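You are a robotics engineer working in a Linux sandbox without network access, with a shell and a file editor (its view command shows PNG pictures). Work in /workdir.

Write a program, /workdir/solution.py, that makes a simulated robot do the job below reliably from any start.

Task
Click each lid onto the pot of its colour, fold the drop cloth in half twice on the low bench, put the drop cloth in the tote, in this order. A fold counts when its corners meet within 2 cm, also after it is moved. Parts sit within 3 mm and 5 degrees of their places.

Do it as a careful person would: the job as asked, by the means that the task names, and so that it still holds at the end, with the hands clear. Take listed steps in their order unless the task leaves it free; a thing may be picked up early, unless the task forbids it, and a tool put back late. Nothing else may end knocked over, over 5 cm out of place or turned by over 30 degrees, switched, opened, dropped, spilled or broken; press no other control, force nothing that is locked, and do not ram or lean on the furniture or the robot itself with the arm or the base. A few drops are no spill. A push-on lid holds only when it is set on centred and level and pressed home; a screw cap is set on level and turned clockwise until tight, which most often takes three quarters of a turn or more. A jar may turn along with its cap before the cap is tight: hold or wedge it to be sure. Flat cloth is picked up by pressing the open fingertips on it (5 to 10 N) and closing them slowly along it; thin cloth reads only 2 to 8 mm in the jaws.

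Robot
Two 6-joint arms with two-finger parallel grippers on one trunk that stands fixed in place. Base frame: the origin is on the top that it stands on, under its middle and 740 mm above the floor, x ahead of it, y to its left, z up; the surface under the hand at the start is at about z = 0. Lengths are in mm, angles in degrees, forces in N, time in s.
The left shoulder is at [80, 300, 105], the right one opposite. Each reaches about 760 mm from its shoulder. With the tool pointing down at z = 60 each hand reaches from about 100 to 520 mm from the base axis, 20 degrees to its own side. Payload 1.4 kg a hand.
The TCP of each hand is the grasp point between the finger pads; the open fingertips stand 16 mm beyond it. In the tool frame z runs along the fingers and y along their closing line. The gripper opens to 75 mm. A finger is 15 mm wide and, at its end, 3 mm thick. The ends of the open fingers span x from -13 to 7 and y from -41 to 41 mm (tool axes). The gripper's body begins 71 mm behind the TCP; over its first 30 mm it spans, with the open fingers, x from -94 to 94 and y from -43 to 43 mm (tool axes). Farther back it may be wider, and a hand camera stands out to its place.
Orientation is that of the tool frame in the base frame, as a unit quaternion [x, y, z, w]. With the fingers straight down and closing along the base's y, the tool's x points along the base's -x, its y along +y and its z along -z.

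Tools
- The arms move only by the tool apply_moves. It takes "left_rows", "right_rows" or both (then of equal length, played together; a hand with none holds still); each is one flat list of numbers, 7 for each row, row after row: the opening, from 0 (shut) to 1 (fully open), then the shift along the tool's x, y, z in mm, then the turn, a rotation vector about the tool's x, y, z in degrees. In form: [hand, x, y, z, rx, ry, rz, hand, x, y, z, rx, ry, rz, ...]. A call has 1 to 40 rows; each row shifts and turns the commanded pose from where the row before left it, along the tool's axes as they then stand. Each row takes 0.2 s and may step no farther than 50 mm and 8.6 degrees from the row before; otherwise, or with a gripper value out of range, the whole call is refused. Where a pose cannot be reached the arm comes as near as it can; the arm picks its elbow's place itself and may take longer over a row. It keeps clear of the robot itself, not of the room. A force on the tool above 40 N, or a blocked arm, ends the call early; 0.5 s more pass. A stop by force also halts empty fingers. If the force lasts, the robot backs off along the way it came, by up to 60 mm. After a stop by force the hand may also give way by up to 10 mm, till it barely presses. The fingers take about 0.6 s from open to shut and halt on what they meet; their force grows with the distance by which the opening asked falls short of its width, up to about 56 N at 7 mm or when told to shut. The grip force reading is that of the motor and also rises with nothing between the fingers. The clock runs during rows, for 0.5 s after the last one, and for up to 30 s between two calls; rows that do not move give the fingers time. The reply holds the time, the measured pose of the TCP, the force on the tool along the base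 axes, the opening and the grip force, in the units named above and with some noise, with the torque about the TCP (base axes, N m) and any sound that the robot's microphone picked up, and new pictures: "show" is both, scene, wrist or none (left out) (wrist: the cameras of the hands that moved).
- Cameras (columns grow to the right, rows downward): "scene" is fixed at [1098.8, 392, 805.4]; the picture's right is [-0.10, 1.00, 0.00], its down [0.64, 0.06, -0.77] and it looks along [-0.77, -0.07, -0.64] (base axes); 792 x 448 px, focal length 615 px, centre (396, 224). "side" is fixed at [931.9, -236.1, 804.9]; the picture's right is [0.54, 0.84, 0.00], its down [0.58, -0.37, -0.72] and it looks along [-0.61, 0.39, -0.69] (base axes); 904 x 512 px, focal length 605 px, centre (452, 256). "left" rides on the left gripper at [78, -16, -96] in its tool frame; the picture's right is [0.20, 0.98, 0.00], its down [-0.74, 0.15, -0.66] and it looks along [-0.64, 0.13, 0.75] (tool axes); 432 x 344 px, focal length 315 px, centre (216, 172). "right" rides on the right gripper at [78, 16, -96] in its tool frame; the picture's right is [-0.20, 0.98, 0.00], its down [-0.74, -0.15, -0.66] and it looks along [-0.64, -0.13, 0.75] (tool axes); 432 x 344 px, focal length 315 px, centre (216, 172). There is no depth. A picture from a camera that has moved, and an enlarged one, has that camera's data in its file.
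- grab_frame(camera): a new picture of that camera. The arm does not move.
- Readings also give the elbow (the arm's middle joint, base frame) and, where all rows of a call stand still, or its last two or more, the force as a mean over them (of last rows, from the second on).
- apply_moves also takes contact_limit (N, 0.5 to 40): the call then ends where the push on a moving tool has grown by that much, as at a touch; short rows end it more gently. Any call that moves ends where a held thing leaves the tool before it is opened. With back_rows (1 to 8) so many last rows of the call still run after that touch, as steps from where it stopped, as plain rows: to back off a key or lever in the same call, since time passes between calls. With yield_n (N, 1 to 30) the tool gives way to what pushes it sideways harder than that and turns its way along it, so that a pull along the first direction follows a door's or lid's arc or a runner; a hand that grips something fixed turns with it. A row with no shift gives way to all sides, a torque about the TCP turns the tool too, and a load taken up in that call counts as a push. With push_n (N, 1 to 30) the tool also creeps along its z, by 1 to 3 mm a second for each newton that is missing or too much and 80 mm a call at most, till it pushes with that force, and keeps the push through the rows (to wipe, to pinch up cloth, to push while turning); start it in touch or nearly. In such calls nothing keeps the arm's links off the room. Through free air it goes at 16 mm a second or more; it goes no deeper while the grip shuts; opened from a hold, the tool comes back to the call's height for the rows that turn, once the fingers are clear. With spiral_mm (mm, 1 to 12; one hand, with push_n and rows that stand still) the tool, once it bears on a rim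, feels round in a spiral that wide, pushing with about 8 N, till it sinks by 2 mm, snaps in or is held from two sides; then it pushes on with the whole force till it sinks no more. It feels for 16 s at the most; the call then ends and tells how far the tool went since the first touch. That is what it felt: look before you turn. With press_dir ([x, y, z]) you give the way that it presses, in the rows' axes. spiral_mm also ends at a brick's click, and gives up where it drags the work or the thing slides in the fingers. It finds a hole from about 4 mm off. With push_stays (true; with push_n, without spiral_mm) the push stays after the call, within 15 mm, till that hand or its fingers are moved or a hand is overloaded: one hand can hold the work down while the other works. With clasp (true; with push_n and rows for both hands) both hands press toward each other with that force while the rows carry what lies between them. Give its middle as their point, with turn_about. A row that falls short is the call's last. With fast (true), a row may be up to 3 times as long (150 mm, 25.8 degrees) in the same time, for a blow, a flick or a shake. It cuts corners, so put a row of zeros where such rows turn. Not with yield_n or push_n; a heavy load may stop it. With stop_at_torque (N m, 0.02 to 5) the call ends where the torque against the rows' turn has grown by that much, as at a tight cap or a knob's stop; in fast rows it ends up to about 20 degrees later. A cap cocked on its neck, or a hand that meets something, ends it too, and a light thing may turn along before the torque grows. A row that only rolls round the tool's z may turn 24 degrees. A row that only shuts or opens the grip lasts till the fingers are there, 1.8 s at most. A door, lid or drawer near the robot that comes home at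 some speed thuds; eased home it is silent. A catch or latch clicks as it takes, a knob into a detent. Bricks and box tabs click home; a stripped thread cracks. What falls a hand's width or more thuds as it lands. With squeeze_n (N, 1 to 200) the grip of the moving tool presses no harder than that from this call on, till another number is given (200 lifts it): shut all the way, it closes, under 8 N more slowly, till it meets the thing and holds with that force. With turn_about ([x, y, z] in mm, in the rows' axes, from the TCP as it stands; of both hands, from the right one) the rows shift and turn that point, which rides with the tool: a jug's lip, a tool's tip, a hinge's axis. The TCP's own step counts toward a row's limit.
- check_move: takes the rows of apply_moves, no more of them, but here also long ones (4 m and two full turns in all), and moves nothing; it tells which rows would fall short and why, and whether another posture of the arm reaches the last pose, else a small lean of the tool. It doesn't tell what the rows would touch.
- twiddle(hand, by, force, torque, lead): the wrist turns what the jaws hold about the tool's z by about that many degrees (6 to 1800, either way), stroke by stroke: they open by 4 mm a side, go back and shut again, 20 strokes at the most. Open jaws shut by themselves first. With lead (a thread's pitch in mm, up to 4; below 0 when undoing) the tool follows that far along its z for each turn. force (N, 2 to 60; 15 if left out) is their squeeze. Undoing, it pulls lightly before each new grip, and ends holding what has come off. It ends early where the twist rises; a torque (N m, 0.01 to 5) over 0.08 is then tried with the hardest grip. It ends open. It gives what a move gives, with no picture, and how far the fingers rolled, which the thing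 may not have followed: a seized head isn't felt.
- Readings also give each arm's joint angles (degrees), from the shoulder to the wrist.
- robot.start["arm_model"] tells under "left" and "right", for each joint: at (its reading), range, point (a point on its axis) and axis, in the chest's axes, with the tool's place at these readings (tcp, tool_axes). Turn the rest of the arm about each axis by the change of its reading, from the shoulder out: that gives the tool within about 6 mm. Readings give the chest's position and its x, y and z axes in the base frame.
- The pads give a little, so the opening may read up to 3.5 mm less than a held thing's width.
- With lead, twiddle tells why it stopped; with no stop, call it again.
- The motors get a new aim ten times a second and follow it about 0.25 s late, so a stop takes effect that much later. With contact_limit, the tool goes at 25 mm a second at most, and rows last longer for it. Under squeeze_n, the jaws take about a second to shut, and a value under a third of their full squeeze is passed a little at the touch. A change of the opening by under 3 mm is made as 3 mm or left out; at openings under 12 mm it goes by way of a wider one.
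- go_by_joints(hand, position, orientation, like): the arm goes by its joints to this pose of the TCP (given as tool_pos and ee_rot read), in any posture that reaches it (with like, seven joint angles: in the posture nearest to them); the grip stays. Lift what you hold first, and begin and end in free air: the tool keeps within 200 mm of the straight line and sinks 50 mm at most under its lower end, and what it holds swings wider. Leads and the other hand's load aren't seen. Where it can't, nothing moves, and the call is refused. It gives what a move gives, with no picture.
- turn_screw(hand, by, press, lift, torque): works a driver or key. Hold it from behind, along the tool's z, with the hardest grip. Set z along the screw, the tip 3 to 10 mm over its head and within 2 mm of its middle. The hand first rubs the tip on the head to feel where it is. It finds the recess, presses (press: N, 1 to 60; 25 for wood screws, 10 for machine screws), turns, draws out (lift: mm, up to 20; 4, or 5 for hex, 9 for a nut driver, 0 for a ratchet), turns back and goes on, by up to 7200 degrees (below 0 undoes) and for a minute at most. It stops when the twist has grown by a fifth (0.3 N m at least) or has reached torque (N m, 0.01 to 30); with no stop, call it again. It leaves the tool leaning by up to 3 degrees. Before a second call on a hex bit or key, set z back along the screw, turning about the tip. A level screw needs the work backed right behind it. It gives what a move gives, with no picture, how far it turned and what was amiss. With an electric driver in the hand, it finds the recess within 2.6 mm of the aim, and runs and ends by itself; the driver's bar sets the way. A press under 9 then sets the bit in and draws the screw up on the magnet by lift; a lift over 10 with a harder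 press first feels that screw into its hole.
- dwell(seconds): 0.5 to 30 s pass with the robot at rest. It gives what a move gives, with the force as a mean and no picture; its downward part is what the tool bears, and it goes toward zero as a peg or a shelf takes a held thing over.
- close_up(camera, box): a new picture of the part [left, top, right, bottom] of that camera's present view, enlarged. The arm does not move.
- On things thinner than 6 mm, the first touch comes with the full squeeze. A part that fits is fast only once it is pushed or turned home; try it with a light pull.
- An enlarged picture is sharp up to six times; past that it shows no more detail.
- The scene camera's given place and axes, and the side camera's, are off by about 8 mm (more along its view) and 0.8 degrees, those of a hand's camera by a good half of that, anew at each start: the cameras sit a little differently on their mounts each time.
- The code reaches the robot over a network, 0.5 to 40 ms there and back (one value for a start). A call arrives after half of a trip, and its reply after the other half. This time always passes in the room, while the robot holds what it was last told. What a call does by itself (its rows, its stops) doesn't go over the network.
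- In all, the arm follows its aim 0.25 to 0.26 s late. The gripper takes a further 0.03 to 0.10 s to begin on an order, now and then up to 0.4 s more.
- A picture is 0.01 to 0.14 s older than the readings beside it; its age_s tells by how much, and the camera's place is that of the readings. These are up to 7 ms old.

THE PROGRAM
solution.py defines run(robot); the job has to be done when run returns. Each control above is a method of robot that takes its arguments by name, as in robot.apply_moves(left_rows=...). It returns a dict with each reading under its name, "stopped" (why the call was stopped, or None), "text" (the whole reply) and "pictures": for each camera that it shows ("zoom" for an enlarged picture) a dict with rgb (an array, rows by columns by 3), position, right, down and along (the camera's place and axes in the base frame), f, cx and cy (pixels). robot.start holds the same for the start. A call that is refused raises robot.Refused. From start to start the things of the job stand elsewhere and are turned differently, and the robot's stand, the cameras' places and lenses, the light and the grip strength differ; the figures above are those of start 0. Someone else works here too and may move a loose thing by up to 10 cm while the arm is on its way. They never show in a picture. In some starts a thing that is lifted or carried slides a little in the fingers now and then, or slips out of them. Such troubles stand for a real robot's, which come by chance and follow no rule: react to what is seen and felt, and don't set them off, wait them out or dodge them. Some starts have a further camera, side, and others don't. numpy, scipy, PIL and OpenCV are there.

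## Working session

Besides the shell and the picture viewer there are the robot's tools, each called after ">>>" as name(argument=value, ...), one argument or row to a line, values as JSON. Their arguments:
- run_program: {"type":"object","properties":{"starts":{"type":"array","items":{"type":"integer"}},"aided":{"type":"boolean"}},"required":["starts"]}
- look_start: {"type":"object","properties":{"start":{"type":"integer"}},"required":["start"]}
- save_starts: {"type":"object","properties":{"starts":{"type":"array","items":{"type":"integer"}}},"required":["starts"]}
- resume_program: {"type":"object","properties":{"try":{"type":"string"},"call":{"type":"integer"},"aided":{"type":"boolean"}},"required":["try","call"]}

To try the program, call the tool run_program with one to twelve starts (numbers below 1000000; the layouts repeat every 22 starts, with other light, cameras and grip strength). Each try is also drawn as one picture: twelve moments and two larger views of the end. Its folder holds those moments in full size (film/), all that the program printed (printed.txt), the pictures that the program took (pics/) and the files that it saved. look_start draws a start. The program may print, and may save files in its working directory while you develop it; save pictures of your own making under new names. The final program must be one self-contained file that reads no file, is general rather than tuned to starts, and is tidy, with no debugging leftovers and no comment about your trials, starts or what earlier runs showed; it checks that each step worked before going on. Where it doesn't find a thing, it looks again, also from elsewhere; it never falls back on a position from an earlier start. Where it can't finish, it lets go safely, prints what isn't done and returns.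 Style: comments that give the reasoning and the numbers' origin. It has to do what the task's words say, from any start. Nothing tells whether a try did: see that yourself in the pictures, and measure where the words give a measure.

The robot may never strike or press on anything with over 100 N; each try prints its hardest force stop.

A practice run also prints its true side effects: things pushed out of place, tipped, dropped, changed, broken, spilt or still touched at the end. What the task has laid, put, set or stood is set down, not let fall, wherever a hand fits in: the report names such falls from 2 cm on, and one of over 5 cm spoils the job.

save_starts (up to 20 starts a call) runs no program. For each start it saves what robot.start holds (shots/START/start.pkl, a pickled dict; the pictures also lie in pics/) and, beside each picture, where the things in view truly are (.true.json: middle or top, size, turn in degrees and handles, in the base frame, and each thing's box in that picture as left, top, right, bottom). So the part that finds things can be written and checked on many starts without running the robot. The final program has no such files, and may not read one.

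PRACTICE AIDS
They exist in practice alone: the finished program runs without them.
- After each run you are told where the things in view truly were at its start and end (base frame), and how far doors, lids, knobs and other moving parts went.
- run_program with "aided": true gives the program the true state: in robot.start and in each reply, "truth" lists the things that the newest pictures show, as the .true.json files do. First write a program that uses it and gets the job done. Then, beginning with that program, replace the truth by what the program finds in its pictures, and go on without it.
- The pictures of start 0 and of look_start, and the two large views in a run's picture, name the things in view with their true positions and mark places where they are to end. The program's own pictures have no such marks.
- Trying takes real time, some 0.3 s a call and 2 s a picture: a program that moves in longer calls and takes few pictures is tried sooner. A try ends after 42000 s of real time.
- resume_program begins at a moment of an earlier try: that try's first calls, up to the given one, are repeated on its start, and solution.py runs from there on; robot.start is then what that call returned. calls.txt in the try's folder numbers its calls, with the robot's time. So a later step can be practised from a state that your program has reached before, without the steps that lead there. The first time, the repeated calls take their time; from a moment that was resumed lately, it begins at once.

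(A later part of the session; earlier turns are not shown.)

```bash
cd /workdir; PYTHONPATH=. python3 - <<'E'
from sub import *
sub('b_motion.py','''swings=(0,), ignore=(), cloth=()):
        """The fingertips press on what lies there and slide it. False if they cannot get there."""''','''swings=(0,), ignore=(), cloth=(), twist=0.0):
        """The fingertips press on what lies there, and slide and turn it. False if they cannot get there."""''')
sub('b_motion.py','''        tools = tool_axes(yaw * DEG, lean * DEG, swing * DEG)[:, None]
        low, high''','''        tools = turn(2, np.linspace(0, twist, 9)) @ tool_axes(yaw * DEG, lean * DEG, swing * DEG)[:, None]
        low, high''')
sub('b_motion.py','''        cost = shortfall(room / DEG, 20, 4) / 2 + np.hypot(lean, swing) / 4
        order''','''        cost = shortfall(room / DEG, 20, 4) / 2 + np.hypot(lean, swing) / 4
        cost[np.abs(np.diff(low, axis=1)).max((1, 2)) > 1] = np.inf  # the wrist would flip on the way
        order''')
between('g_chart.py','''        # In a stack, the ways from''','''    def edge(self, side):''','''        # In a stack, the ways from the apex to the corners of the top layer, of those that jut out
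        # and of those that were covered. A lone corner lies 2 mm inside its outline's apex.
        self.top, self.tips, self.under = None, np.zeros((0, 3)), 2 * along(inward)[None]

''')
between('g_chart.py','''    @property
    def known(self):''','''    @property
    def square(self):''','''    @property
    def known(self):
        return np.vstack([part for part in (self.under, self.top, self.tips) if part is not None])

    @property
    def gap(self):
        """How far the top layer's corner lies from the farthest of the others."""
        return np.inf if self.top is None else norm(self.known - self.top).max()

    @property
    def spread(self):
        """How far any two corners lie apart."""
        return max(self.gap, norm(np.diff(self.tips, axis=0)).max(initial=0))

''')
sub('g_chart.py','''        corner.under = expected.under
        note('stack', fits.max(), corner, 'expected', expected.place)
        return corner if fits.max() > 0.5 else None
''','''        corner.top, corner.tips, corner.under = expected.top, expected.tips, expected.under
        note('stack', fits.max(), corner, 'expected', expected.place)
        return corner if fits.max() > 0.5 else None

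    def anchor(self, outline, top):
        """Shifts an outline so that its top layer's corner lies that far from its apex. Where a
        layer juts out, the apex differs from view to view, but that corner does not."""
        here = None if top is None else self.top_corner(outline)
        note('anchor', None if here is None else (here - top) @ turn(2, outline.inward))
        if here is not None and norm(here - top) < 14:
            outline.place = outline.place + here - top
''')
sub('g_chart.py','np.array([-28, 28])','np.array([-25, 25])')
sub('g_chart.py','''        return (steps[max(np.argwhere(peaks), key=sum)] - HEM) @ [right, left]''','''        # The fit peaks some 2.5 mm short of where the lines meet.
        return (steps[max(np.argwhere(peaks), key=sum)] + 2.5 - HEM) @ [right, left]''')
between('h_spread.py','def skim(','class Hold:','''def skim(side, stack, tilt=-3 * DEG):
    """A nip of a stack's top alone. The outer fingertip floats, 2 mm lower at each try, so that
    the first thing it meets is the top layer's corner. The inner one pins the stack."""
    top = 13 * along(stack.inward) if stack.top is None else stack.top
    return Pinch(5.5, 41, 23, 1, side * 90 * DEG, tilt, top + 2 * UP, 30,
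                 ((0, 0), (2.5, 1), (5, 3), (7, 5), (9, 2)))


def hitch(side):
    """A nip of the corner where both folds meet. The inner fingertip stands still, or it would
    draw the upper layers over the lowest."""
    return Pinch(14, 41, 28, 4, side * 90 * DEG, 6 * DEG, sweep=28, tries=((0, 0), (0, 4), (-2, -2), (2, 8)))


''')
sub('i_fold.py','''            if seen and norm(seen.place - corner.place) < 25:
                return seen, tool''','''            if seen and norm(seen.place - corner.place) < 25:
                chart.anchor(seen, corner.top)
                return seen, tool''')
sub('h_spread.py','''corner.place, 80, 0.75, 1 if pinch.layers == 1 else 4)''','''corner.place, 80, 0.75,
                                1 if pinch.layers == 1 and corner.top is None else 4)''')
between('i_fold.py','    def lower_onto(','    def pat(','''    def lower_onto(self, lower, layers, shift=0.0, drawn=True):
        """Brings the held corners down on these, or so far beside them. If the held cloth may have
        drawn the lower one along, its corners are sought anew. Gives them."""
        def tips(up):
            return {arm: c.place + shift + turn(2, c.inward) @ arm.hold.inset + (up + layers) * UP + self.floor
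                    for arm, c in lower.items()}

        self.carry({arm: [tip] for arm, tip in tips(16).items()}, speed=50, rest=1)
        note('before', [lower[arm].place for arm in lower])
        if drawn:
            lower = {arm: self.chart_below(arm, corner, 80, 8).stack(corner, 14) or corner
                     for arm, corner in lower.items()}
        self.carry({arm: [tip] for arm, tip in tips(7).items()}, speed=50, rest=1)
        for arm, tip in tips(5).items():
            self.settle(arm, tip, 2, 3)
            note('placed', arm.name, arm.tip - tip, 'yaw off', wrap(yaw_of(arm.pose[1]) - lower[arm].inward - arm.hold.yaw) / DEG, 'inset', arm.hold.inset, 'lower', lower[arm])
            see(self, 'placed', arm, lower[arm])
        return lower

''')
sub('i_fold.py','''                corner.top = chart.top_corner(corner)
                see(self, 'measured %s' % (None if corner.top is None else corner.top @ turn(2, corner.inward)), arm, corner, False)
                break
        return corner
''','''                corner.top, corner.tips = chart.top_corner(corner), chart.tips(corner)
                corner.under = corner.tips
                see(self, 'measured %s' % (None if corner.top is None else corner.top @ turn(2, corner.inward)), arm, corner, False)
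                return corner
        return Corner(corner.place, corner.inward)
''')
between('i_fold.py','    def look_over(','    def lay_again(','''    def look_over(self, arm, lower, layers):
        """Measures a corner that has just been laid on the lower one. The hand still stands about as
        it did when it saw that one, so its camera tells where the covered corners lie."""
        chart = self.chart(self.hand_shot(arm), lower.place, 100, 0.6, 2 + 1.3 * layers)
        seen = chart.stack(lower, 40) or Corner(lower.place, lower.inward)
        see(self, 'over %s' % ((seen.place - lower.place) @ turn(2, lower.inward)), arm, lower, False)
        stack = self.measure_stack(arm, seen, layers)
        chart.anchor(seen, stack.top)
        stack.under = lower.place + lower.known - seen.place
        note('gap', arm.name, stack.gap, 'spread', stack.spread, 'known', ((stack.known - (0 if stack.top is None else stack.top)) @ turn(2, stack.inward))[:, :2].round().astype(int).tolist())
        return stack

''')
sub('i_fold.py','''        between = nip(2, -side.side, stack.known.mean(0))''','''        between = nip(2, -side.side, stack.known[:2].mean(0) - 2 * along(stack.inward))''')
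sub('i_fold.py','''        lower[self.near].under = stacks[self.near].known
''','''        lower[self.near].under = stacks[self.near].pair
''')
sub('g_chart.py','''    @property
    def gap(self):''','''    @property
    def pair(self):
        """The ways to the two lowest corners from the apex of their own outline."""
        return self.known[:2] - ((self.known[:2] @ self.edges.T).min(0) - 1.5) @ self.edges

    @property
    def gap(self):''')
sub('i_fold.py','stack.known[:2].mean(0) - 2','stack.pair.mean(0) - 2')
sub('i_fold.py','''        near.hold.inset *= [0.8, -1, 1]  # turned over, with the outer layer a little short
''','''        # The nip has turned over. The hand goes by its inner layer, of which it has drawn in more;
        # the outer one is laid anew afterwards.
        near.hold.inset *= [1.3, -1, 1]
''')
between('i_fold.py','    def look_under(','    def lift_off(','''    def look_under(self, arm, stack):
        """Folds the held top of a stack back. Gives the corner of the rest, if there is one."""
        inward, apex = along(stack.inward), stack.place + self.floor
        self.carry({arm: [arm.tip + 20 * inward + 30 * UP, apex + 90 * inward + 55 * UP]}, speed=80, rest=1)
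        shot = self.enlarge(self.hand_shot(arm), box_corners(apex + 25 * inward, [60, 60, 5]))
        chart = self.chart(shot, apex, 110, 0.5, LAYER)
        chart.hide(arm.tip - 8 * inward, inward)
        rest = chart.stack(stack, 30)
        if rest:
            rest.top, rest.tips = chart.top_corner(rest), chart.tips(rest)
            # The covered corners cannot lie outside the outline.
            covered = (stack.place + stack.under[:2] - rest.place) @ rest.edges.T
            rest.under = (covered - np.minimum(covered.min(0), 0)) @ rest.edges
            note('rest spread', rest.spread, 'known', (rest.known @ turn(2, rest.inward))[:, :2].round().astype(int).tolist())
        see(self, 'under %s' % (None if not rest or rest.top is None else rest.top @ turn(2, rest.inward)), arm, rest or stack, False)
        return rest

    def match_stack(self, arm, stack, spread=np.inf):
        """Lifts the top of the four open corners, checks the spread of the rest, and lays the top
        on their middle, till they all meet. Gives the stack, and whether they do."""
        doubts = 0
        for allowed in np.linspace(GAP_ALLOWED - 3 + 2 * self.stowed, GAP_ALLOWED, 6):
            if spread < SPREAD_ALLOWED and stack.gap < allowed or doubts > 1:
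                break
            try:
                seen = self.take_stack(arm, stack, skim(self.near.side, stack, 0), spread=15, both_ways=True)
            except Trouble:
                spread = min(spread, stack.spread)
                break
            rest = self.look_under(arm, seen)
            spread = rest.spread if rest else np.inf
            # Only the top layer can be had by itself, so a loose rest gets just a second look.
            doubts += spread >= SPREAD_ALLOWED
            rest = rest or seen
            shift = (rest.known.min(0) + rest.known.max(0)) / 2
            self.lower_onto({arm: rest}, 4, shift, drawn=False)
            self.let_go([arm], 45)
            self.pat({arm: Corner(rest.place + shift, rest.inward)})
            stack = self.look_over(arm, rest, 4)
            see(self, 'squared')
        meet = spread < SPREAD_ALLOWED and stack.gap < GAP_ALLOWED
        if not meet:
            self.begin_anew("the cloth's corners do not meet")
        return stack, meet

''')
sub('i_fold.py','''self.match_stack(self.near, stack, sure=False)''','''self.match_stack(self.near, stack)[0]''')
sub('i_fold.py','''# The corners have to meet within 20 mm, of which the stack's height takes some.
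GAP_ALLOWED = 17.0
''','''# The corners have to meet within 20 mm. For the top one the stack's height takes some of that.
SPREAD_ALLOWED, GAP_ALLOWED = 19.5, 17.0
''')
between('j_stow.py','    def make_room(','    def way_to_tote(','''    def line_up(self, packet):
        """Slides and turns the cloth till its leading corner points to the tote and is easy to take."""
        x, y, share = grid(*[np.arange(-200, 201, 25)] * 2, np.array([0, 0.5, 0.75, 1]))
        shifts = np.c_[x, y, 0 * x]
        middles, entry = packet.origin + shifts, self.tote_frame(packet.side)(*WAY_IN[1])
        off = wrap(heading(entry - middles) - heading(packet(*-QUARTER) - packet.origin))
        corners = self.packet_corner(Frames(middles, packet.yaw + share * off, packet.side), -1)
        moved, reach = shifts.any(1) | (share > 0), norm((middles - self.near.base)[:, :2])
        cost = (self.strain_at_bench(self.stower, hitch(1).place(corners), corners.inward + np.pi / 2,
                                     15, True, 41, alone=True)[0] / 2
                + shortfall(self.room(middles, 30), norm(QUARTER) + 25, 0) / 4
                + np.abs((1 - share) * off) / (12 * DEG) + norm(shifts) / 40
                + moved * (3 + shortfall(reach, 270, 0) / 10 + shortfall(-reach, -430, -2000) / 10))
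        note('room', cost[~moved], cost.min(), shifts[cost.argmin()], share[cost.argmin()], off[cost.argmin()] / DEG)
        self.set_jaws({self.near: JAW})
        for k in np.argsort(cost)[:60]:
            if not moved[k]:
                break
            if self.slide(self.near, packet.origin + 2 * LAYER * UP, shifts[k], 8, cloth=self.drapes(35),
                          twist=share[k] * off[k]):
                see(self, 'shoved')
                return self.find_packet(Frames(middles[k], packet.yaw + share[k] * off[k], packet.side))
        return packet

''')
between('j_stow.py','    def plan_entry(','    def leading_side(','''    def plan_entry(self, tip, tail, tote):
        """The entry after which the cloth's long side ends up along the tote's."""
        def misfit(entry):
            stops = np.vstack([self.way_to_tote(tip, tail, tote, entry), tote(*entering(WAY_ROUND, entry).T)])
            note('entry?', entry, heading(tote.measure(stops[-1]) - tote.measure(trail(tip, tail, stops)[-1])) / DEG)
            return abs(heading(tote.measure(stops[-1]) - tote.measure(trail(tip, tail, stops)[-1])) - TRAIL)

        return min(range(-15, 31, 15), key=misfit)

''')
sub('j_stow.py','self.make_room(','self.line_up(')
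sub('j_stow.py','nip(4, self.leading_side(corner, tote))','hitch(self.leading_side(corner, tote))')
sub('j_stow.py','''        gap = self.match_stack(arm, self.measure_stack(arm, self.packet_corner(packet, 1), 4), sure=True).gap
''','''        stack = self.measure_stack(arm, self.packet_corner(packet, 1), 4)
        note('tote gap', stack.gap, 'spread', stack.spread)
        meet = self.match_stack(arm, stack, stack.spread)[1]
''')
sub('j_stow.py','''[] if gap <= GAP_ALLOWED else''','''[] if meet else''')
E
grep -n "def unit" -A4 src/a_core.py; grep -n "def shortfall" -A5 src/a_core.py;  grep -n "def along" -A5 src/a_core.py; grep -n "def turn" -A8 src/a_core.py; cat exp/lab_nip.py | head -20 | cut -c1-250; cat mk.sh
```

```text
28:def unit(v):
29-    v = np.asarray(v, float)
30-    return v / np.maximum(np.linalg.norm(v, axis=-1, keepdims=True), 1e-9)
31-
32-
87:def shortfall(value, wanted, least):
88-    """A cost that grows as a value falls below what is wanted; endless below the least."""
89-    return np.where(value < least, np.inf, np.maximum(wanted - value, 0))
90-
91-
92-def box_corners(centre, half):
62:def along(angle):
63-    """Level unit vectors with these headings."""
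64-    angle = np.asarray(angle, float)
65-    return np.stack([np.cos(angle), np.sin(angle), 0 * angle], -1)
66-
67-
37:def turn(axis, angle):
38-    """Rotation matrices about coordinate axis 0, 1 or 2."""
39-    angle = np.asarray(angle, float)
40-    i, j = (axis + 1) % 3, (axis + 2) % 3
41-    m = np.zeros(angle.shape + (3, 3))
42-    m[..., axis, axis] = 1
43-    m[..., i, i] = m[..., j, j] = np.cos(angle)
44-    m[..., j, i] = np.sin(angle)
45-    m[..., i, j] = -np.sin(angle)
def setup(robot,run='085_start19',name='short'):
    m=load(robot,run,Stower,name);m.take(robot.start)
    m.cloth=[]
    for a in m.arms:
        a.wound=np.zeros(6);a.push=np.zeros(3)
        if a.hold: a.hold.time=0
    return m
def put(m):
    frame=m.plan_fold();frame.origin=frame(15)
    lower=m.double_over(frame,WIDTH,m.strain_at_edge,both_ways=True)
    f,width=m.frame_of(lower)
    m.carry_edge(f,width,m.span_of(width),[(130,80),(145,30)],speed=130)
    m.let_go(m.arms,45)
    return frame,lower
def mknip(side,inner,follow,tilt,outer=9):
    o=inner+outer;i=inner-o/2
    return Pinch(i,o,i+follow*o/2,side*90*DEG,tilt*DEG)
def trial(m,lower,ps):
    f,width=m.frame_of(lower)
    for arm in (m.far,m.near):
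cd /workdir; cat exp/util.py - > exp/_x.py; python3 build.py exp/_x.py
```

```bash
cd /workdir; PYTHONPATH=. python3 - <<'E'
from sub import *
sub('g_chart.py','''2 * along(inward)[None]
''','''2 * along(inward)[None]
        self.height = 1.0  # at which a slanting view has to chart the top layer
''')
sub('g_chart.py','''        corner.top, corner.tips, corner.under = expected.top, expected.tips, expected.under
''','''        corner.top, corner.tips, corner.under = expected.top, expected.tips, expected.under
        corner.height = expected.height
''')
sub('h_spread.py','''corner.place, 80, 0.75,
                                1 if pinch.layers == 1 and corner.top is None else 4)''','''corner.place, 80, 0.75,
                                corner.height if pinch.layers == 1 else 4)''')
sub('i_fold.py','''                corner.under = corner.tips
''','''                corner.under, corner.height = corner.under[:0], 2 + 1.3 * layers
''')
sub('i_fold.py','np.minimum(covered.min(0), 0)','covered.min(0, initial=0)')
sub('i_fold.py','spread = min(spread, stack.spread)','spread = spread if doubts else min(spread, stack.spread)')
E
cat > exp/m_twist.py <<'E'
_ms=Folder.match_stack
def ms(s,arm,stack,spread=np.inf):
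    return _ms(s,arm,stack)
Folder.match_stack=ms
def main2(robot):
    m=setup(robot);f=m.plan_fold();f.origin=f(15)
    lower=m.double_over(f,WIDTH,m.strain_of_both_folds)
    print(m.stow(m.fold_again(m.match_corners(lower))))
E
python3 build.py exp/util.py; cd dev; time python3 mock.py 103_start3 103_start9 2>&1 | tail -12 | cut -c1-200; cat mock.py | head -50 | cut -c1-220
```

```text
TROUBLE a corner of the cloth is not to be had 
103_start3 ['the cloth is not folded and stowed: a corner of the cloth is not to be had'] clock 1032 cpu 44
TROUBLE the right arm cannot reach 
103_start9 ['the cloth is not folded and stowed: the right arm cannot reach'] clock 999 cpu 41
"""mock.py RUN..: runs the cloth part of src on an ideal robot with made-up sight, to catch slips of the pen"""
import sys,os,pickle,traceback
from pl import *
from lib import *
import lib
V=os.environ.get('V')
lib.note=(lambda *a:print(*a)) if V else (lambda *a: print(*a) if a[0] in('TROUBLE',) else None)
lib.traceback=traceback
exec(open('/workdir/src/z_run.py').read(),lib.__dict__)
class Fake:
    class Refused(Exception): pass
    def __init__(s,m):
        s.r=dict(m.reply,text='',stopped=None);s.m=m;s.span=[350,590,470,590,330,590,330];s.truth=None
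    def pic(s,name):
        if name in s.m.wide:
            w=s.m.wide[name];p,a=w.told
        else:
            arm=getattr(s.m,name);w=s.m.mounts[arm];R=Rotation.from_quat(s.r[name+'_ee_rot']).as_matrix()
            p=s.r[name+'_tool_pos']+R@w.mount[0];a=w.mount[1]@R.T
        return dict(rgb=w.rgb,f=w.f,cx=w.centre[0],cy=w.centre[1],position=p,right=a[0],down=a[1],along=a[2])
    def apply_moves(s,show=None,**k):
        r=s.r=dict(s.r,pictures={})
        for h in('left','right'):
            if h+'_rows' in k:
                rows=np.reshape(k[h+'_rows'],(-1,7));assert np.isfinite(rows).all() and len(rows)<=40
                p=np.array(r[h+'_tool_pos']);R=Rotation.from_quat(r[h+'_ee_rot']).as_matrix()
                for row in rows: p=p+R@row[1:4];R=R@from_rotvec(row[4:]*DEG)
                r[h+'_tool_pos']=p;r[h+'_ee_rot']=Rotation.from_matrix(R).as_quat();r[h+'_opening']=max(rows[-1,0]*75,2.6);r[h+'_force']=np.zeros(3)
                if show: r['pictures'][h]=s.pic(h)
        r['clock']+=.2*len(rows)+.5
        return r
    def grab_frame(s,camera): return dict(s.r,pictures={camera:s.pic(camera)})
    def close_up(s,camera,box): return dict(s.r,pictures={'zoom':s.pic(camera)})
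    def go_by_joints(s,**k): return s.r
Arm.friction=lambda s,q:np.zeros(np.shape(q))+1e-9
lib.BACKLASH=1e-9
def good(p,way):
    c=Corner(p,way);c.hems=np.ones(2)*.03;c.straight=1;return c
def stack(s,e,reach): _stack(s,e,reach);return good(e.place,e.inward)
def corners(s,near,reach,inward,spread): _corners(s,near,20,inward,0);return [good(near,inward)]
_stack,_corners=Chart.stack,Chart.corners
Chart.stack,Chart.corners=stack,corners
lib.cloth_places=lambda ch:square_round(ch[0].places.mean((0,1)),70,3,1.)
_fit=lib.fit_edge
lib.fit_edge=lambda ch,f,w:f
def wrap_(cls,name,result):
    old=getattr(cls,name)
    def new(s,*a,**k): return result(s,old(s,*a,**k),*a)
    setattr(cls,name,new)
wrap_(Stower,'leaves_layer',lambda *a:False);wrap_(Stower,'cloth_on_rim',lambda *a:0)
real	1m26.508s
user	1m25.445s
sys	0m1.392s
```

```bash
cd /workdir/dev; tail -n +51 mock.py | cut -c1-220; sed -i "s/^wrap_(Stower,'leaves_layer'/wrap_(Chart,'tips',lambda *a:np.zeros((2,3)));wrap_(Stower,'leaves_layer'/" mock.py; (V=1 python3 mock.py 103_start3 2>&1 | grep -E "^(room|slide|entry|TROUB|103|Trace|  File|\w*Error)" | cut -c1-250) & (V=1 python3 mock.py 103_start9 2>&1 | grep -E "^(room|slide|entry|TROUB|103|Trace|  File|\w*Error)" | cut -c1-250 > /tmp/m9); wait; cat /tmp/m9
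```

```text
wrap_(Stower,'stretch',lambda s,*a:s.robot.span.pop(0) if s.robot.span else 330)
Stower.find_tote=lambda s,a:True
if os.path.exists('/workdir/dev/mock_more.py'): exec(open('/workdir/dev/mock_more.py').read())
for run in sys.argv[1:]:
    m=state(run,lib.Stower,'lids');m.robot=Fake(m)
    for a in m.arms: a.aim=a.reading.copy();a.lead[:]=0;a.wound=np.zeros(6);a.push=np.zeros(3)
    lib.PATIENCE=m.reply['clock']+300
    t=time.time();print(run,lib.put_cloth_away(m),'clock %.0f cpu %.0f'%(m.reply['clock'],time.time()-t),flush=True)
    for a in m.arms: a.hold=Hold(a,Corner(a.tip,0),SCOOP,1);a.opening=2
    m.regroup(True)
TROUBLE a corner of the cloth is not to be had 
103_start3 ['the cloth is not folded and stowed: a corner of the cloth is not to be had'] clock 1032 cpu 49
TROUBLE the right arm cannot reach 
103_start9 ['the cloth is not folded and stowed: the right arm cannot reach'] clock 999 cpu 41
```

```bash
cd /workdir/dev; cat mock_more.py; (V=1 python3 mock.py 103_start3 2>&1 > /tmp/m3) & (V=1 python3 mock.py 103_start9 > /tmp/m9 2>&1); wait; grep -E "^(gap|anchor)" /tmp/m3 | head -8 | cut -c1-200; grep -B8 TROUB /tmp/m9 | cut -c1-200
```

```text
import itertools
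_tops=itertools.cycle([20,3,3,3,25,3,25,3,3,3,3,3,3])
_tc=Chart.top_corner
def tc(s,o): _tc(s,o);return next(_tops)*along(o.inward)
Chart.top_corner=tc
def fp(s,e): _fp(s,e);return e
_fp=Stower.find_packet;Stower.find_packet=fp
anchor None
anchor None
anchor [-17.   0.   0.]
gap left 20.0 spread 20.0 known [[-18, 0], [0, 0], [-20, 0], [-20, 0]]
anchor [0. 0. 0.]
gap right 2.9999999999999996 spread 2.9999999999999996 known [[-1, 0], [0, 0], [-3, 0], [-3, 0]]
anchor [22.  0.  0.]
anchor None
carry {'right': array([268., 156.,  45.])} gap 102 clear [5]
carry {'right': array([298., 199.,  20.])} gap 70 clear [37]
carry {'right': array([272., 184.,   4.])} gap 70 clear [29]
pat right [  6. -11. -23.] [0. 0. 0.]
carry {'right': array([270., 183.,  46.])} gap 81 clear [29]
stack 0.028933444679620605 Corner([235. 177.] in 30 angle 90 straight 0.00 hems [-0.  0.]) expected [260. 177.   1.]
anchor None
pinch right Corner([260. 177.] in 30 angle 90 straight 1.00 hems [3. 3.]) yaw -239.99999999999997 lean 29.99999999999999
TROUBLE the right arm cannot reach 
```

```bash
cd /workdir/dev; sed -i "s/wrap_(Stower,'leaves_layer',lambda \*a:False)/wrap_(Stower,'leaves_layer',lambda s,r,arm,c:c.top is not None)/" mock.py; sed -i 's/^_tops=.*/_tops=itertools.chain([20],itertools.repeat(3))/' mock_more.py; (V=1 python3 mock.py 103_start3 > /tmp/m3 2>&1) & (V=1 python3 mock.py 103_start6 > /tmp/m9 2>&1); wait; cat /tmp/m3 /tmp/m9 | grep -E "^(room|slide|entry|TROUB|103|Trace|  File|\w*Error|rest)" | cut -c1-250
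```

```text
TROUBLE a corner of the cloth is not to be had 
103_start3 ['the cloth is not folded and stowed: a corner of the cloth is not to be had'] clock 1032 cpu 60
TROUBLE the cloth's tail is not to be had 
TROUBLE the cloth's tail is not to be had 
TROUBLE the cloth's tail is not to be had 
103_start6 ["the cloth is not folded and stowed: the cloth's tail is not to be had"] clock 610 cpu 46
```

```bash
cd /workdir/dev; sed -i "s/^def stack(s,e,reach): .*/def stack(s,e,reach):\n    _stack(s,e,reach);c=good(e.place,e.inward);c.top,c.tips,c.under,c.height=e.top,e.tips,e.under,e.height;return c/" mock.py; sed '/^for run in sys.argv/,$d' mock.py > mock2.py; cat >> mock2.py <<'E'
for run in sys.argv[1:]:
    m=state(run,lib.Stower,'twice');m.robot=Fake(m);lower=m.lower if hasattr(m,'lower') else m.extra['lower']
    for a in m.arms: a.aim=a.reading.copy();a.lead[:]=0;a.wound=np.zeros(6);a.push=np.zeros(3)
    t=time.time();print(run,m.stow(lower),'cpu %.0f'%(time.time()-t),flush=True)
E
grep -n "def save" -A12 devtools.py | cut -c1-200; ls ../runs/*/*twice* | tr '\n' ' '; (V=1 python3 mock.py 103_start3 > /tmp/m3 2>&1) & (V=1 python3 mock2.py 103_start6 104_start27 104_start29 104_start40 112_start19 > /tmp/m9 2>&1); wait; cat /tmp/m3 /tmp/m9 | grep -E "^(room|slide|entry|TROUB|10|11|Trace|  File|\w*Error|rest)" | cut -c1-200
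```

```text
35:def save(m, name='state', **more):
36-    m.__dict__.update(more)
37-    for s in [*m.wide.values(), *m.mounts.values()]: s.__dict__.pop('scores', None); s.__dict__.pop('tints', None)
38-    _P(open(name + '.pkl', 'wb')).dump(dict(m.__dict__, sightings=[])); print('saved', name, 'after own call', CALLS[0])
39-def load(robot, run, kind, name='state'):
40-    import glob
41-    class U(pickle.Unpickler):
42-        def persistent_load(s, n): return robot if n == 'robot' else globals()[n]
43-    d = U(open(glob.glob('/workdir/runs/%s*/%s.pkl' % (run, name))[0], 'rb')).load()
44-    m = kind.__new__(kind); m.__dict__.update(d)
45-    for u in m.cameras.values(): u.expected = u.value.copy(); u.give = u.give * 0.05
46-    return m
47-def cloth(m, text=''):
../runs/052_start4/twice.pkl ../runs/053_start4/twice.pkl ../runs/058_start4/twice.pkl ../runs/062_start4/twice.pkl ../runs/080_start16/twice.pkl ../runs/083_start4/twice.pkl ../runs/085_start1/twice.pkl ../runs/085_start12/twice.pkl ../runs/085_start13/twice.pkl ../runs/085_start14/twice.pkl ../runs/085_start15/twice.pkl ../runs/085_start19/twice.pkl ../runs/085_start3/twice.pkl ../runs/085_start5/twice.pkl ../runs/085_start7/twice.pkl ../runs/088_start19/twice.pkl ../runs/089_start19/twice.pkl ../runs/091_start19/twice.pkl ../runs/092_start19/twice.pkl ../runs/093_start19/twice.pkl ../runs/094_start19/twice.pkl ../runs/095_start19/twice.pkl ../runs/096_start19/twice.pkl ../runs/097_start19/twice.pkl ../runs/103_start14/twice.pkl ../runs/103_start6/twice.pkl ../runs/104_start27/twice.pkl ../runs/104_start29/twice.pkl ../runs/104_start40/twice.pkl ../runs/108_start19/twice.pkl ../runs/108_start19/twice2.pkl ../runs/112_start19/twice.pkl rest spread 2.9999999999999996 known [[2, 0], [3, 0], [3, 0], [0, 0], [0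, 0]]
room [17.] 3.3944397907702495 [0 0 0] 1.0 136.4448689464131
slide [0 0 0] cost 2.379079611274305 270 5 0
entry? -15 50.28383696373315
entry? 0 47.94501617051172
entry? 15 44.6333296961918
entry? 30 41.94866974462443
entry -15 way [[405.0, 245.0, 15.0], [427.0, 290.0, 28.0], [448.0, 335.0, 28.0], [470.0, 381.0, 36.0], [491.0, 426.0, 73.0], [512.0, 471.0, 105.0], [503.0, 520.0, 115.0], [493.0, 569.0, 115.0], [473.0
103_start3 [] clock 1152 cpu 93
room [6.] 4.331827540558604 [-25 -25   0] 1.0 31.751452437369373
slide [-25 -25   0] cost 0.0 0 0 0
entry? -15 60.0823027537881
entry? 0 58.33533424251216
entry? 15 56.555721983260035
entry? 30 54.744347565982416
entry 30 way [[373.0, -20.0, 15.0], [413.0, 9.0, 96.0], [426.0, 57.0, 115.0], [438.0, 106.0, 115.0], [440.0, 156.0, 110.0], [442.0, 206.0, 110.0]]
rest spread 3.0 known [[3, 0], [0, 0], [0, 0]]
103_start6 [] cpu 7
room [2.] 2.0551770566283203 [0 0 0] 0.0 23.162124679539843
entry? -15 56.84305697920465
entry? 0 54.278837256533976
entry? 15 52.24030144885222
entry? 30 50.03636171025028
entry 0 way [[437.0, 17.0, 15.0], [420.0, 64.0, 79.0], [403.0, 111.0, 105.0], [405.0, 161.0, 115.0], [408.0, 211.0, 115.0], [417.0, 260.0, 110.0]]
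104_start27 [] cpu 4
room [15.] 3.125 [0 0 0] 1.0 148.57070789485934
slide [0 0 0] cost 0.0 290 0 0
entry? -15 56.139661117779156
entry? 0 53.97344129951206
entry? 15 51.66782773624301
entry? 30 49.22430278292615
entry 0 way [[374.0, 327.0, 15.0], [382.0, 377.0, 28.0], [389.0, 426.0, 28.0], [397.0, 476.0, 54.0], [404.0, 525.0, 104.0], [412.0, 574.0, 115.0], [420.0, 624.0, 115.0], [423.0, 674.0, 110.0], [426.0,
104_start29 [] cpu 5
room [13.] 3.125 [0 0 0] 1.0 133.51031495492344
slide [0 0 0] cost 0.0 290 0 0
entry? -15 54.7746372177219
entry? 0 52.590393993813834
entry? 15 50.26134308224894
entry? 30 47.78544243115959
entry -15 way [[379.0, 372.0, 15.0], [392.0, 421.0, 28.0], [404.0, 469.0, 29.0], [416.0, 518.0, 78.0], [428.0, 566.0, 105.0], [430.0, 616.0, 115.0], [431.0, 666.0, 115.0], [425.0, 716.0, 110.0]]
104_start40 [] cpu 6
room [15.] 3.125 [0 0 0] 1.0 140.75367990012606
slide [0 0 0] cost 1.25 260 5 0
entry? -15 48.40080466048308
entry? 0 45.38713308827344
entry? 15 42.87849644807772
entry? 30 40.18714891612369
entry -15 way [[402.0, 202.0, 15.0], [428.0, 245.0, 28.0], [454.0, 288.0, 28.0], [479.0, 331.0, 30.0], [505.0, 374.0, 63.0], [531.0, 417.0, 95.0], [556.0, 460.0, 105.0], [535.0, 505.0, 115.0], [514.0,
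112_start19 [] cpu 6
```

```bash
cd /workdir; PYTHONPATH=. python3 - <<'E'
from sub import *
between('j_stow.py','def entering(','def trail(','')
between('j_stow.py','    def plan_entry(','    def leading_side(','')
sub('j_stow.py','tail, tote, entry):','tail, tote):')
sub('j_stow.py','entering(WAY_IN, entry)','WAY_IN')
sub('j_stow.py','tail, tote, 0)','tail, tote)')
sub('j_stow.py','''        entry = self.plan_entry(arm.tip, tail, tote)
        stops = self.way_to_tote(arm.tip, tail, tote, entry)
        note('entry', entry, 'way', np.array(stops).round().tolist())
''','''        stops = self.way_to_tote(arm.tip, tail, tote)
        note('way', np.array(stops).round().tolist())
''')
sub('j_stow.py','*entering(WAY_ROUND, entry).T','*WAY_ROUND.T')
E
grep -n "entry\|entering" src/*.py | cut -c1-150; python3 build.py exp/util.py; cd dev; python3 mock2.py 112_start19 | tail -2; cd ..; (cat exp/lab_nip.py exp/lab_two.py exp/m_twist.py; echo "PATIENCE=100;PERM=[3,2,1,0];main=main2") | sh mk.sh
```

```text
src/j_stow.py:68:        middles, entry = packet.origin + shifts, self.tote_frame(packet.side)(*WAY_IN[1])
src/j_stow.py:69:        off = wrap(heading(entry - middles) - heading(packet(*-QUARTER) - packet.origin))
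Traceback (most recent call last):
  File "/workdir/dev/mock2.py", line 58, in <module>
    t=time.time();print(run,m.stow(lower),'cpu %.0f'%(time.time()-t),flush=True)
                            ~~~~~~^^^^^^^
  File "/workdir/dev/lib.py", line 3664, in stow
    meet = self.match_stack(arm, stack, stack.spread)[1]
           ~~~~~~~~~~~~~~~~^^^^^^^^^^^^^^^^^^^^^^^^^^
  File "/workdir/dev/lib.py", line 3491, in match_stack
    self.begin_anew("the cloth's corners do not meet")
    ~~~~~~~~~~~~~~~^^^^^^^^^^^^^^^^^^^^^^^^^^^^^^^^^^^
  File "/workdir/dev/lib.py", line 3287, in begin_anew
    raise Trouble(why)
lib.Trouble: the cloth's corners do not meet
```

>>> resume_program(
  try="085_start19",
  call=216,
  aided=true,
)

```text
start 19: the program crashed; ended at 524 s after 93 calls; force stops 0; side effects: drop cloth is still touched; picture: runs/113_start19/film.png
truly, at the start (base frame, mm): pot lid middle [409.0, -248.0, 19.0], turned 120.0 degrees; pot lid middle [485.0, -239.0, 19.0], turned 90.0 degrees; pot lid middle [245.0, -239.0, 19.0], turned 90.0 degrees; pot lid middle [320.0, -264.0, 19.0], turned -15.0 degrees; drop cloth middle [352.0, 167.0, 27.0], its own corners [[292.0, 277.0, 1.0], [335.0, 172.0, 1.0], [292.0, 75.0, 1.0], [402.0, 119.0, 53.0]], 15% lying open; low bench top [200.0, 180.0, 0.0], turned 90.0 degrees; tote top [400.0, 551.0, 4.0], turned 109.0 degrees; paint pot board middle [365.0, -185.0, 9.0], turned 90.0 degrees; paint pot strip middle [365.0, -149.0, 33.0], turned 90.0 degrees; tote middle [400.0, 551.0, 30.0], turned 109.0 degrees
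truly, at the end (base frame, mm): pot lid middle [409.0, -248.0, 19.0], turned 120.0 degrees; pot lid middle [485.0, -239.0, 19.0], turned 90.0 degrees; pot lid middle [245.0, -239.0, 19.0], turned 90.0 degrees; pot lid middle [320.0, -264.0, 19.0], turned -15.0 degrees; drop cloth middle [372.0, 128.0, 3.0], its own corners [[343.0, 338.0, 6.0], [212.0, 48.0, 32.0], [218.0, 33.0, 25.0], [354.0, 336.0, 1.0]], 50% lying open; low bench top [200.0, 180.0, 0.0], turned 90.0 degrees; tote top [400.0, 551.0, 4.0], turned 109.0 degrees; paint pot strip middle [365.0, -149.0, 33.0], turned 90.0 degrees; paint pot board middle [365.0, -185.0, 9.0], turned 90.0 degrees
saved once after own call 54
Traceback (most recent call last):
  File "solution.py", line 3695, in run
    main(robot if type(robot).__name__ == 'Replay' else Recorder(robot))
    ~~~~^^^^^^^^^^^^^^^^^^^^^^^^^^^^^^^^^^^^^^^^^^^^^^^^^^^^^^^^^^^^^^^^
  File "solution.py", line 3820, in main2
    print(m.stow(m.fold_again(m.match_corners(lower))))
                 ~~~~~~~~~~~~^^^^^^^^^^^^^^^^^^^^^^^^
  File "solution.py", line 3411, in fold_again
    side = self.take_side(self.side_of(self.frame_of(stacks)[0]), stacks[self.far])
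  File "solution.py", line 3389, in take_side
    corners[far] = self.take_stack(far, corners[far], pinch, spread=25)
                   ~~~~~~~~~~~~~~~^^^^^^^^^^^^^^^^^^^^^^^^^^^^^^^^^^^^^
  File "solution.py", line 3112, in take_stack
    corner, tool = self.approach_stack(arm, corner, variant, **options)
                   ~~~~~~~~~~~~~~~~~~~^^^^^^^^^^^^^^^^^^^^^^^^^^^^^^^^^
  File "solution.py", line 3094, in approach_stack
    tool, chart = self.approach(arm, corner, pinch, **options)
                  ~~~~~~~~~~~~~^^^^^^^^^^^^^^^^^^^^^^^^^^^^^^^
  File "solution.py", line 2478, in approach
    tool = self.plan_touch(arm, place, corner.inward + pinch.yaw, opening=pinch.opening, **options)
  File "solution.py", line 1907, in plan_touch
    raise Trouble(f"the cloth lies out of the {arm.name} hand's reach")
<run_path>.Trouble: the cloth lies out of the right hand's reach
```

```bash
cd /workdir; sh dev/n.sh runs/113_start19 20 100 230 2>&1 | cut -c1-230 | head -50; tail -12 runs/113_start19/notes.txt | cut -c1-200
```

```text
awk: fatal: cannot open file `/workdir/runs/runs/113_start19/notes.txt' for reading: No such file or directory
79: anchor None
79: pinch left Corner([202.8  31.6] in 19 angle 90 straight 0.00 hems [3. 3.]) yaw -69.31 lean 10.00
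82: pressed [-1.3  2.2 -1.3] [-1.0, 0.4, 10.3] level 5.53
84: shut [224.5  42.2   0. ] 2.60 55.20
85:   # shut left tip [24.2  3.  -0.9] o 2.60 {1: [20, 15, 18], 2: [21, 0, 10]}
85: carry {'left': array([267.3,  56.8,  30.1])} gap 187 clear [40]
87: behind 20.621338 of 6841
87:   # raised left tip [65.8  4.9 29.9] o 2.20 {}
91: stack 0.90 Corner([405.6 -88. ] in 112 angle 90 straight 0.00 hems [1.6 3. ]) expected [410.9 -78.5   1. ]
91: anchor None
91: pinch right Corner([405.6 -88. ] in 112 angle 90 straight 0.00 hems [1.6 3. ]) yaw 24.66 lean 10.00
92: carry {'right': array([399.8, -71.6, 110. ])} gap 16 clear [27]
```

```bash
cd /workdir; grep -E "# (placed|over|under|measured|let|shut|raised)|gap left|gap right|rest spread|anchor \[|pinch" runs/113_start19/notes.txt | sed 's/\.  */ /g; s/  */ /g; s/, /,/g' | cut -c1-190; cd dev; python3 hv.py 4 420 113_start19:56-93 | tail -1
```

```text
24: # placed left tip [24.7 -4.4 7.8] o 1.50 {0: [27,1,26],3: [3,-7,0]}
28: # placed right tip [27.4 1.3 7 ] o 1.50 {1: [28,-1,20],2: [4,-5,0]}
42: # over [-6.7 -9.2 0 ] left tip [10.2 -1.1 46.6] o 45.50 {0: [-2,-15,6],3: [3,-5,0]}
46: # measured [ 1.4 -0.7 0 ] left tip [ 2.1 -1.3 83.5] o 75.10 {0: [4,-1,6],3: [8,9,0]}
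46: anchor [1.4 0.6 0 ]
46: gap left 10.98 spread 10.98 known [[6,9],[0,0],[2,1],[1,-2]]
47: # over [-4.9 3.1 0 ] right tip [ 6.1 2.9 42.1] o 44.40 {1: [3,3,4],2: [0,-4,0]}
51: # measured [6.4 4.2 0 ] right tip [-14.1 5.2 77.6] o 74.40 {1: [5,2,4],2: [3,-5,0]}
51: anchor [0.4 1 0 ]
51: gap right 8.34 spread 8.34 known [[0,-8],[0,0],[-4,-4],[-4,-7]]
57: pinch left Corner([219.9 33.1] in 21 angle 90 straight 0.00 hems [3 3.]) yaw -70.34 lean 10.00
64: # shut left tip [20.9 2.2 -0.9] o 1.90 {1: [19,12,17],2: [19,-1,1]}
66: # raised left tip [65.8 2.3 31.3] o 1.90 {2: [-6,1,1]}
79: pinch left Corner([202.8 31.6] in 19 angle 90 straight 0.00 hems [3 3.]) yaw -69.31 lean 10.00
85: # shut left tip [24.2 3 -0.9] o 2.60 {1: [20,15,18],2: [21,0,10]}
87: # raised left tip [65.8 4.9 29.9] o 2.20 {}
91: pinch right Corner([405.6 -88 ] in 112 angle 90 straight 0.00 hems [1.6 3 ]) yaw 24.66 lean 10.00
7
```

View /workdir/view/a.png

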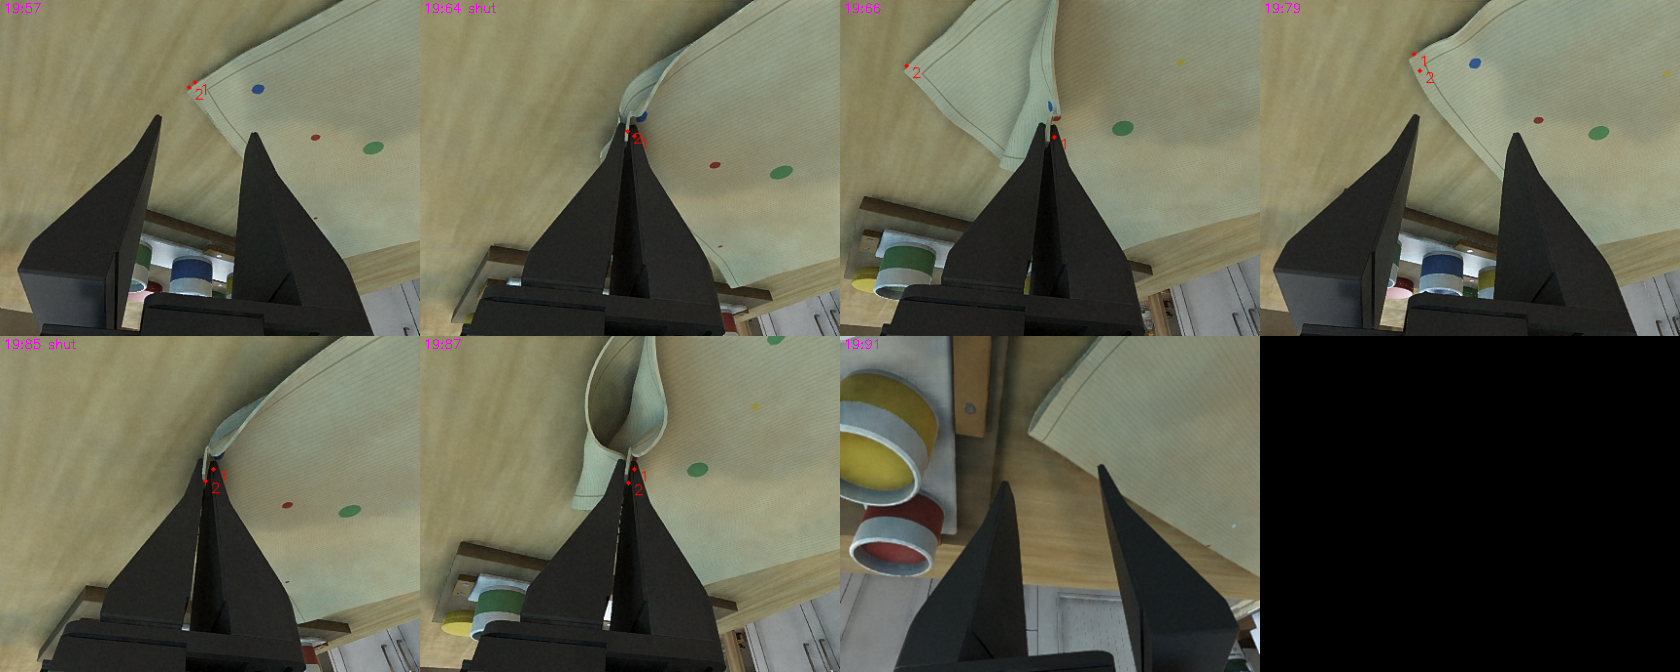

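```bash
cd /workdir; PYTHONPATH=. python3 - <<'E'
from sub import *
between('h_spread.py','    def variants(self):','''

# The fingertips stand on''','''    def altered(self, tilt, deeper):
        return replace(self, tilt=self.tilt + tilt * DEG, inset=self.inset + deeper, held=self.held + deeper / 2)
''')
sub('h_spread.py','''    return Pinch(10.7 + 0.8 * layers, 41, 16 + 3 * layers, layers, side * 90 * DEG,
                 2 * layers ** 0.8 * DEG, shift)''','''    return Pinch(8.5 + 3 * layers, 41, 15.5 + 3.5 * layers, layers, side * 90 * DEG,
                 (3.3 * layers - 1.3) * DEG, shift)''')
sub('h_spread.py','''    def approach(self, arm, corner, pinch, **options):
        """Brings the open fingers over a corner. Gives their attitude and the close view."""
        place = pinch.place(corner)
''','''    def with_room(self, pinch, corner):
        """The pinch, set farther in if a fingertip has no room beside the corner."""
        deeper, tool = np.arange(0, 34, 3), tool_axes(corner.inward + pinch.yaw)
        places = pinch.place(corner) + np.outer(deeper, along(corner.inward))
        return pinch.altered(0, deeper[(self.room_for_fingers(places, tool, pinch.opening) > 14).argmax()])

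    def approach(self, arm, corner, pinch, **options):
        """Brings the open fingers over a corner. Gives their attitude and the close view."""
        place = self.with_room(pinch, corner).place(corner)
''')
sub('h_spread.py','''        place, tool = pinch.place(corner) + self.floor, pinch.tilted(tool, corner)
''','''        pinch = self.with_room(pinch, corner)
        place, tool = pinch.place(corner) + self.floor, pinch.tilted(tool, corner)
''')
sub('h_spread.py','self.tilt, self.setbacks = pinch.tilt, 0','self.setbacks = 0')
between('i_fold.py','''        ease = 0.0
        for variant''','''        raise Trouble("a corner of the cloth is not to be had")''','''        ease = 0.0
        for tilt, deeper in pinch.tries:
            variant = pinch.altered(tilt - ease, deeper)
            corner, tool = self.approach_stack(arm, corner, variant, **options)
            if not self.close_on(arm, corner, variant, tool):
                ease += 2.5 * (leave is False)  # the inner fingertip may have floated
                continue
            tip = arm.tip
            # Two layers never read less than 1.8 mm, but a single one may read more.
            if leave is None or leave == (arm.opening < 1.75 or self.leaves_layer(arm, corner)):
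                return corner
            self.carry({arm: [at_height(tip, 18), at_height(tip, 7)]}, speed=50, rest=1)
            self.let_go([arm], 45)
            self.pat({arm: corner})
            ease += 4.5 if leave else -0.5
''')
E
grep -n "variants\|hold.tilt" src/*.py; python3 build.py exp/util.py; cd dev; V=1 python3 mock2.py 112_start19 2>&1 | tail -22 | cut -c1-170
```

```text
carry {'left': array([435., 534.,  60.])} gap 488 clear [24]
stack 0.017953098786670934 Corner([532. 484.] in 143 angle 90 straight 0.00 hems [1. 0.]) expected [508. 482.   1.]
top fit 0.22465256247510418 []
rest spread 3.0 known [[3, 0], [0, 0], [0, 0]]
carry {'left': array([481., 493.,  25.])} gap 487 clear [15]
before [array([508., 482.,   1.])]
carry {'left': array([481., 493.,  16.])} gap 487 clear [11]
placed left [-0. -0.  0.] yaw off -0.8807745137115164 inset [28.  7.  0.] lower Corner([508. 482.] in 145 angle 90 straight 1.00 hems [3. 3.])
carry {'left': array([481., 493.,  45.])} gap 487 clear [-1]
carry {'left': array([471., 508.,  24.])} gap 487 clear [14]
carry {'left': array([495., 491.,   8.])} gap 487 clear [-1]
pat left [ 19.   7. -13.] [0. 0. 0.]
carry {'left': array([497., 490.,  50.])} gap 487 clear [-1]
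stack 0.1432953458196922 Corner([473. 504.] in 131 angle 90 straight 0.00 hems [0. 1.]) expected [508. 482.   1.]
stack 0.14386600500456753 Corner([550. 468.] in 126 angle 90 straight 0.00 hems [ 1. -0.]) expected [508. 482.   1.]
stack 0.019681893791867435 Corner([508. 471.] in 143 angle 90 straight 0.00 hems [-0. -0.]) expected [508. 482.   1.]
top fit 0.19594221892024644 []
top fit 0.23605732091863074 []
anchor [0. 0. 0.]
gap left 3.0 spread 3.0 known [[0, 0], [-3, 0], [-3, 0], [0, 0], [-3, 0], [-3, 0]]
rim 100 []
112_start19 [] cpu 9
```

```bash
cd /workdir; PYTHONPATH=. python3 - <<'E'
from sub import *
sub('i_fold.py','move(90, (12, 20), (12, 45))','move(90, (12, 20), (20, 45))')
E
(cat exp/lab_nip.py exp/lab_two.py exp/m_twist.py; echo "PATIENCE=100;PERM=[3,2,1,0];main=main2") | sh mk.sh
```

```text
(no output)
```

>>> resume_program(
  try="085_start19",
  call=216,
  aided=true,
)

```text
start 19: the program crashed; ended at 863 s after 305 calls; force stops 0; side effects: none; picture: runs/114_start19/film.png
truly, at the start (base frame, mm): pot lid middle [409.0, -248.0, 19.0], turned 120.0 degrees; pot lid middle [485.0, -239.0, 19.0], turned 90.0 degrees; pot lid middle [245.0, -239.0, 19.0], turned 90.0 degrees; pot lid middle [320.0, -264.0, 19.0], turned -15.0 degrees; drop cloth middle [352.0, 167.0, 27.0], its own corners [[292.0, 277.0, 1.0], [335.0, 172.0, 1.0], [292.0, 75.0, 1.0], [402.0, 119.0, 53.0]], 15% lying open; low bench top [200.0, 180.0, 0.0], turned 90.0 degrees; tote top [400.0, 551.0, 4.0], turned 109.0 degrees; paint pot board middle [365.0, -185.0, 9.0], turned 90.0 degrees; paint pot strip middle [365.0, -149.0, 33.0], turned 90.0 degrees; tote middle [400.0, 551.0, 30.0], turned 109.0 degrees
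truly, at the end (base frame, mm): pot lid middle [409.0, -248.0, 19.0], turned 120.0 degrees; pot lid middle [485.0, -239.0, 19.0], turned 90.0 degrees; pot lid middle [245.0, -239.0, 19.0], turned 90.0 degrees; pot lid middle [320.0, -264.0, 19.0], turned -15.0 degrees; drop cloth middle [392.0, 110.0, 5.0], its own corners [[249.0, 97.0, 10.0], [249.0, 110.0, 7.0], [369.0, 16.0, 11.0], [245.0, 109.0, 1.0]], 26% lying open; low bench top [200.0, 180.0, 0.0], turned 90.0 degrees; tote top [400.0, 551.0, 4.0], turned 109.0 degrees; paint pot strip middle [365.0, -149.0, 33.0], turned 90.0 degrees; paint pot board middle [365.0, -185.0, 9.0], turned 90.0 degrees
saved once after own call 122
saved twice after own call 208
Traceback (most recent call last):
  File "solution.py", line 3702, in run
    main(robot if type(robot).__name__ == 'Replay' else Recorder(robot))
    ~~~~^^^^^^^^^^^^^^^^^^^^^^^^^^^^^^^^^^^^^^^^^^^^^^^^^^^^^^^^^^^^^^^^
  File "solution.py", line 3827, in main2
    print(m.stow(m.fold_again(m.match_corners(lower))))
          ~~~~~~^^^^^^^^^^^^^^^^^^^^^^^^^^^^^^^^^^^^^^
  File "solution.py", line 3648, in stow
    corner = self.take_stack(arm, corner, hitch(self.leading_side(corner, tote)), spread=20)
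  File "solution.py", line 3129, in take_stack
    raise Trouble("a corner of the cloth is not to be had")
<run_path>.Trouble: a corner of the cloth is not to be had
```

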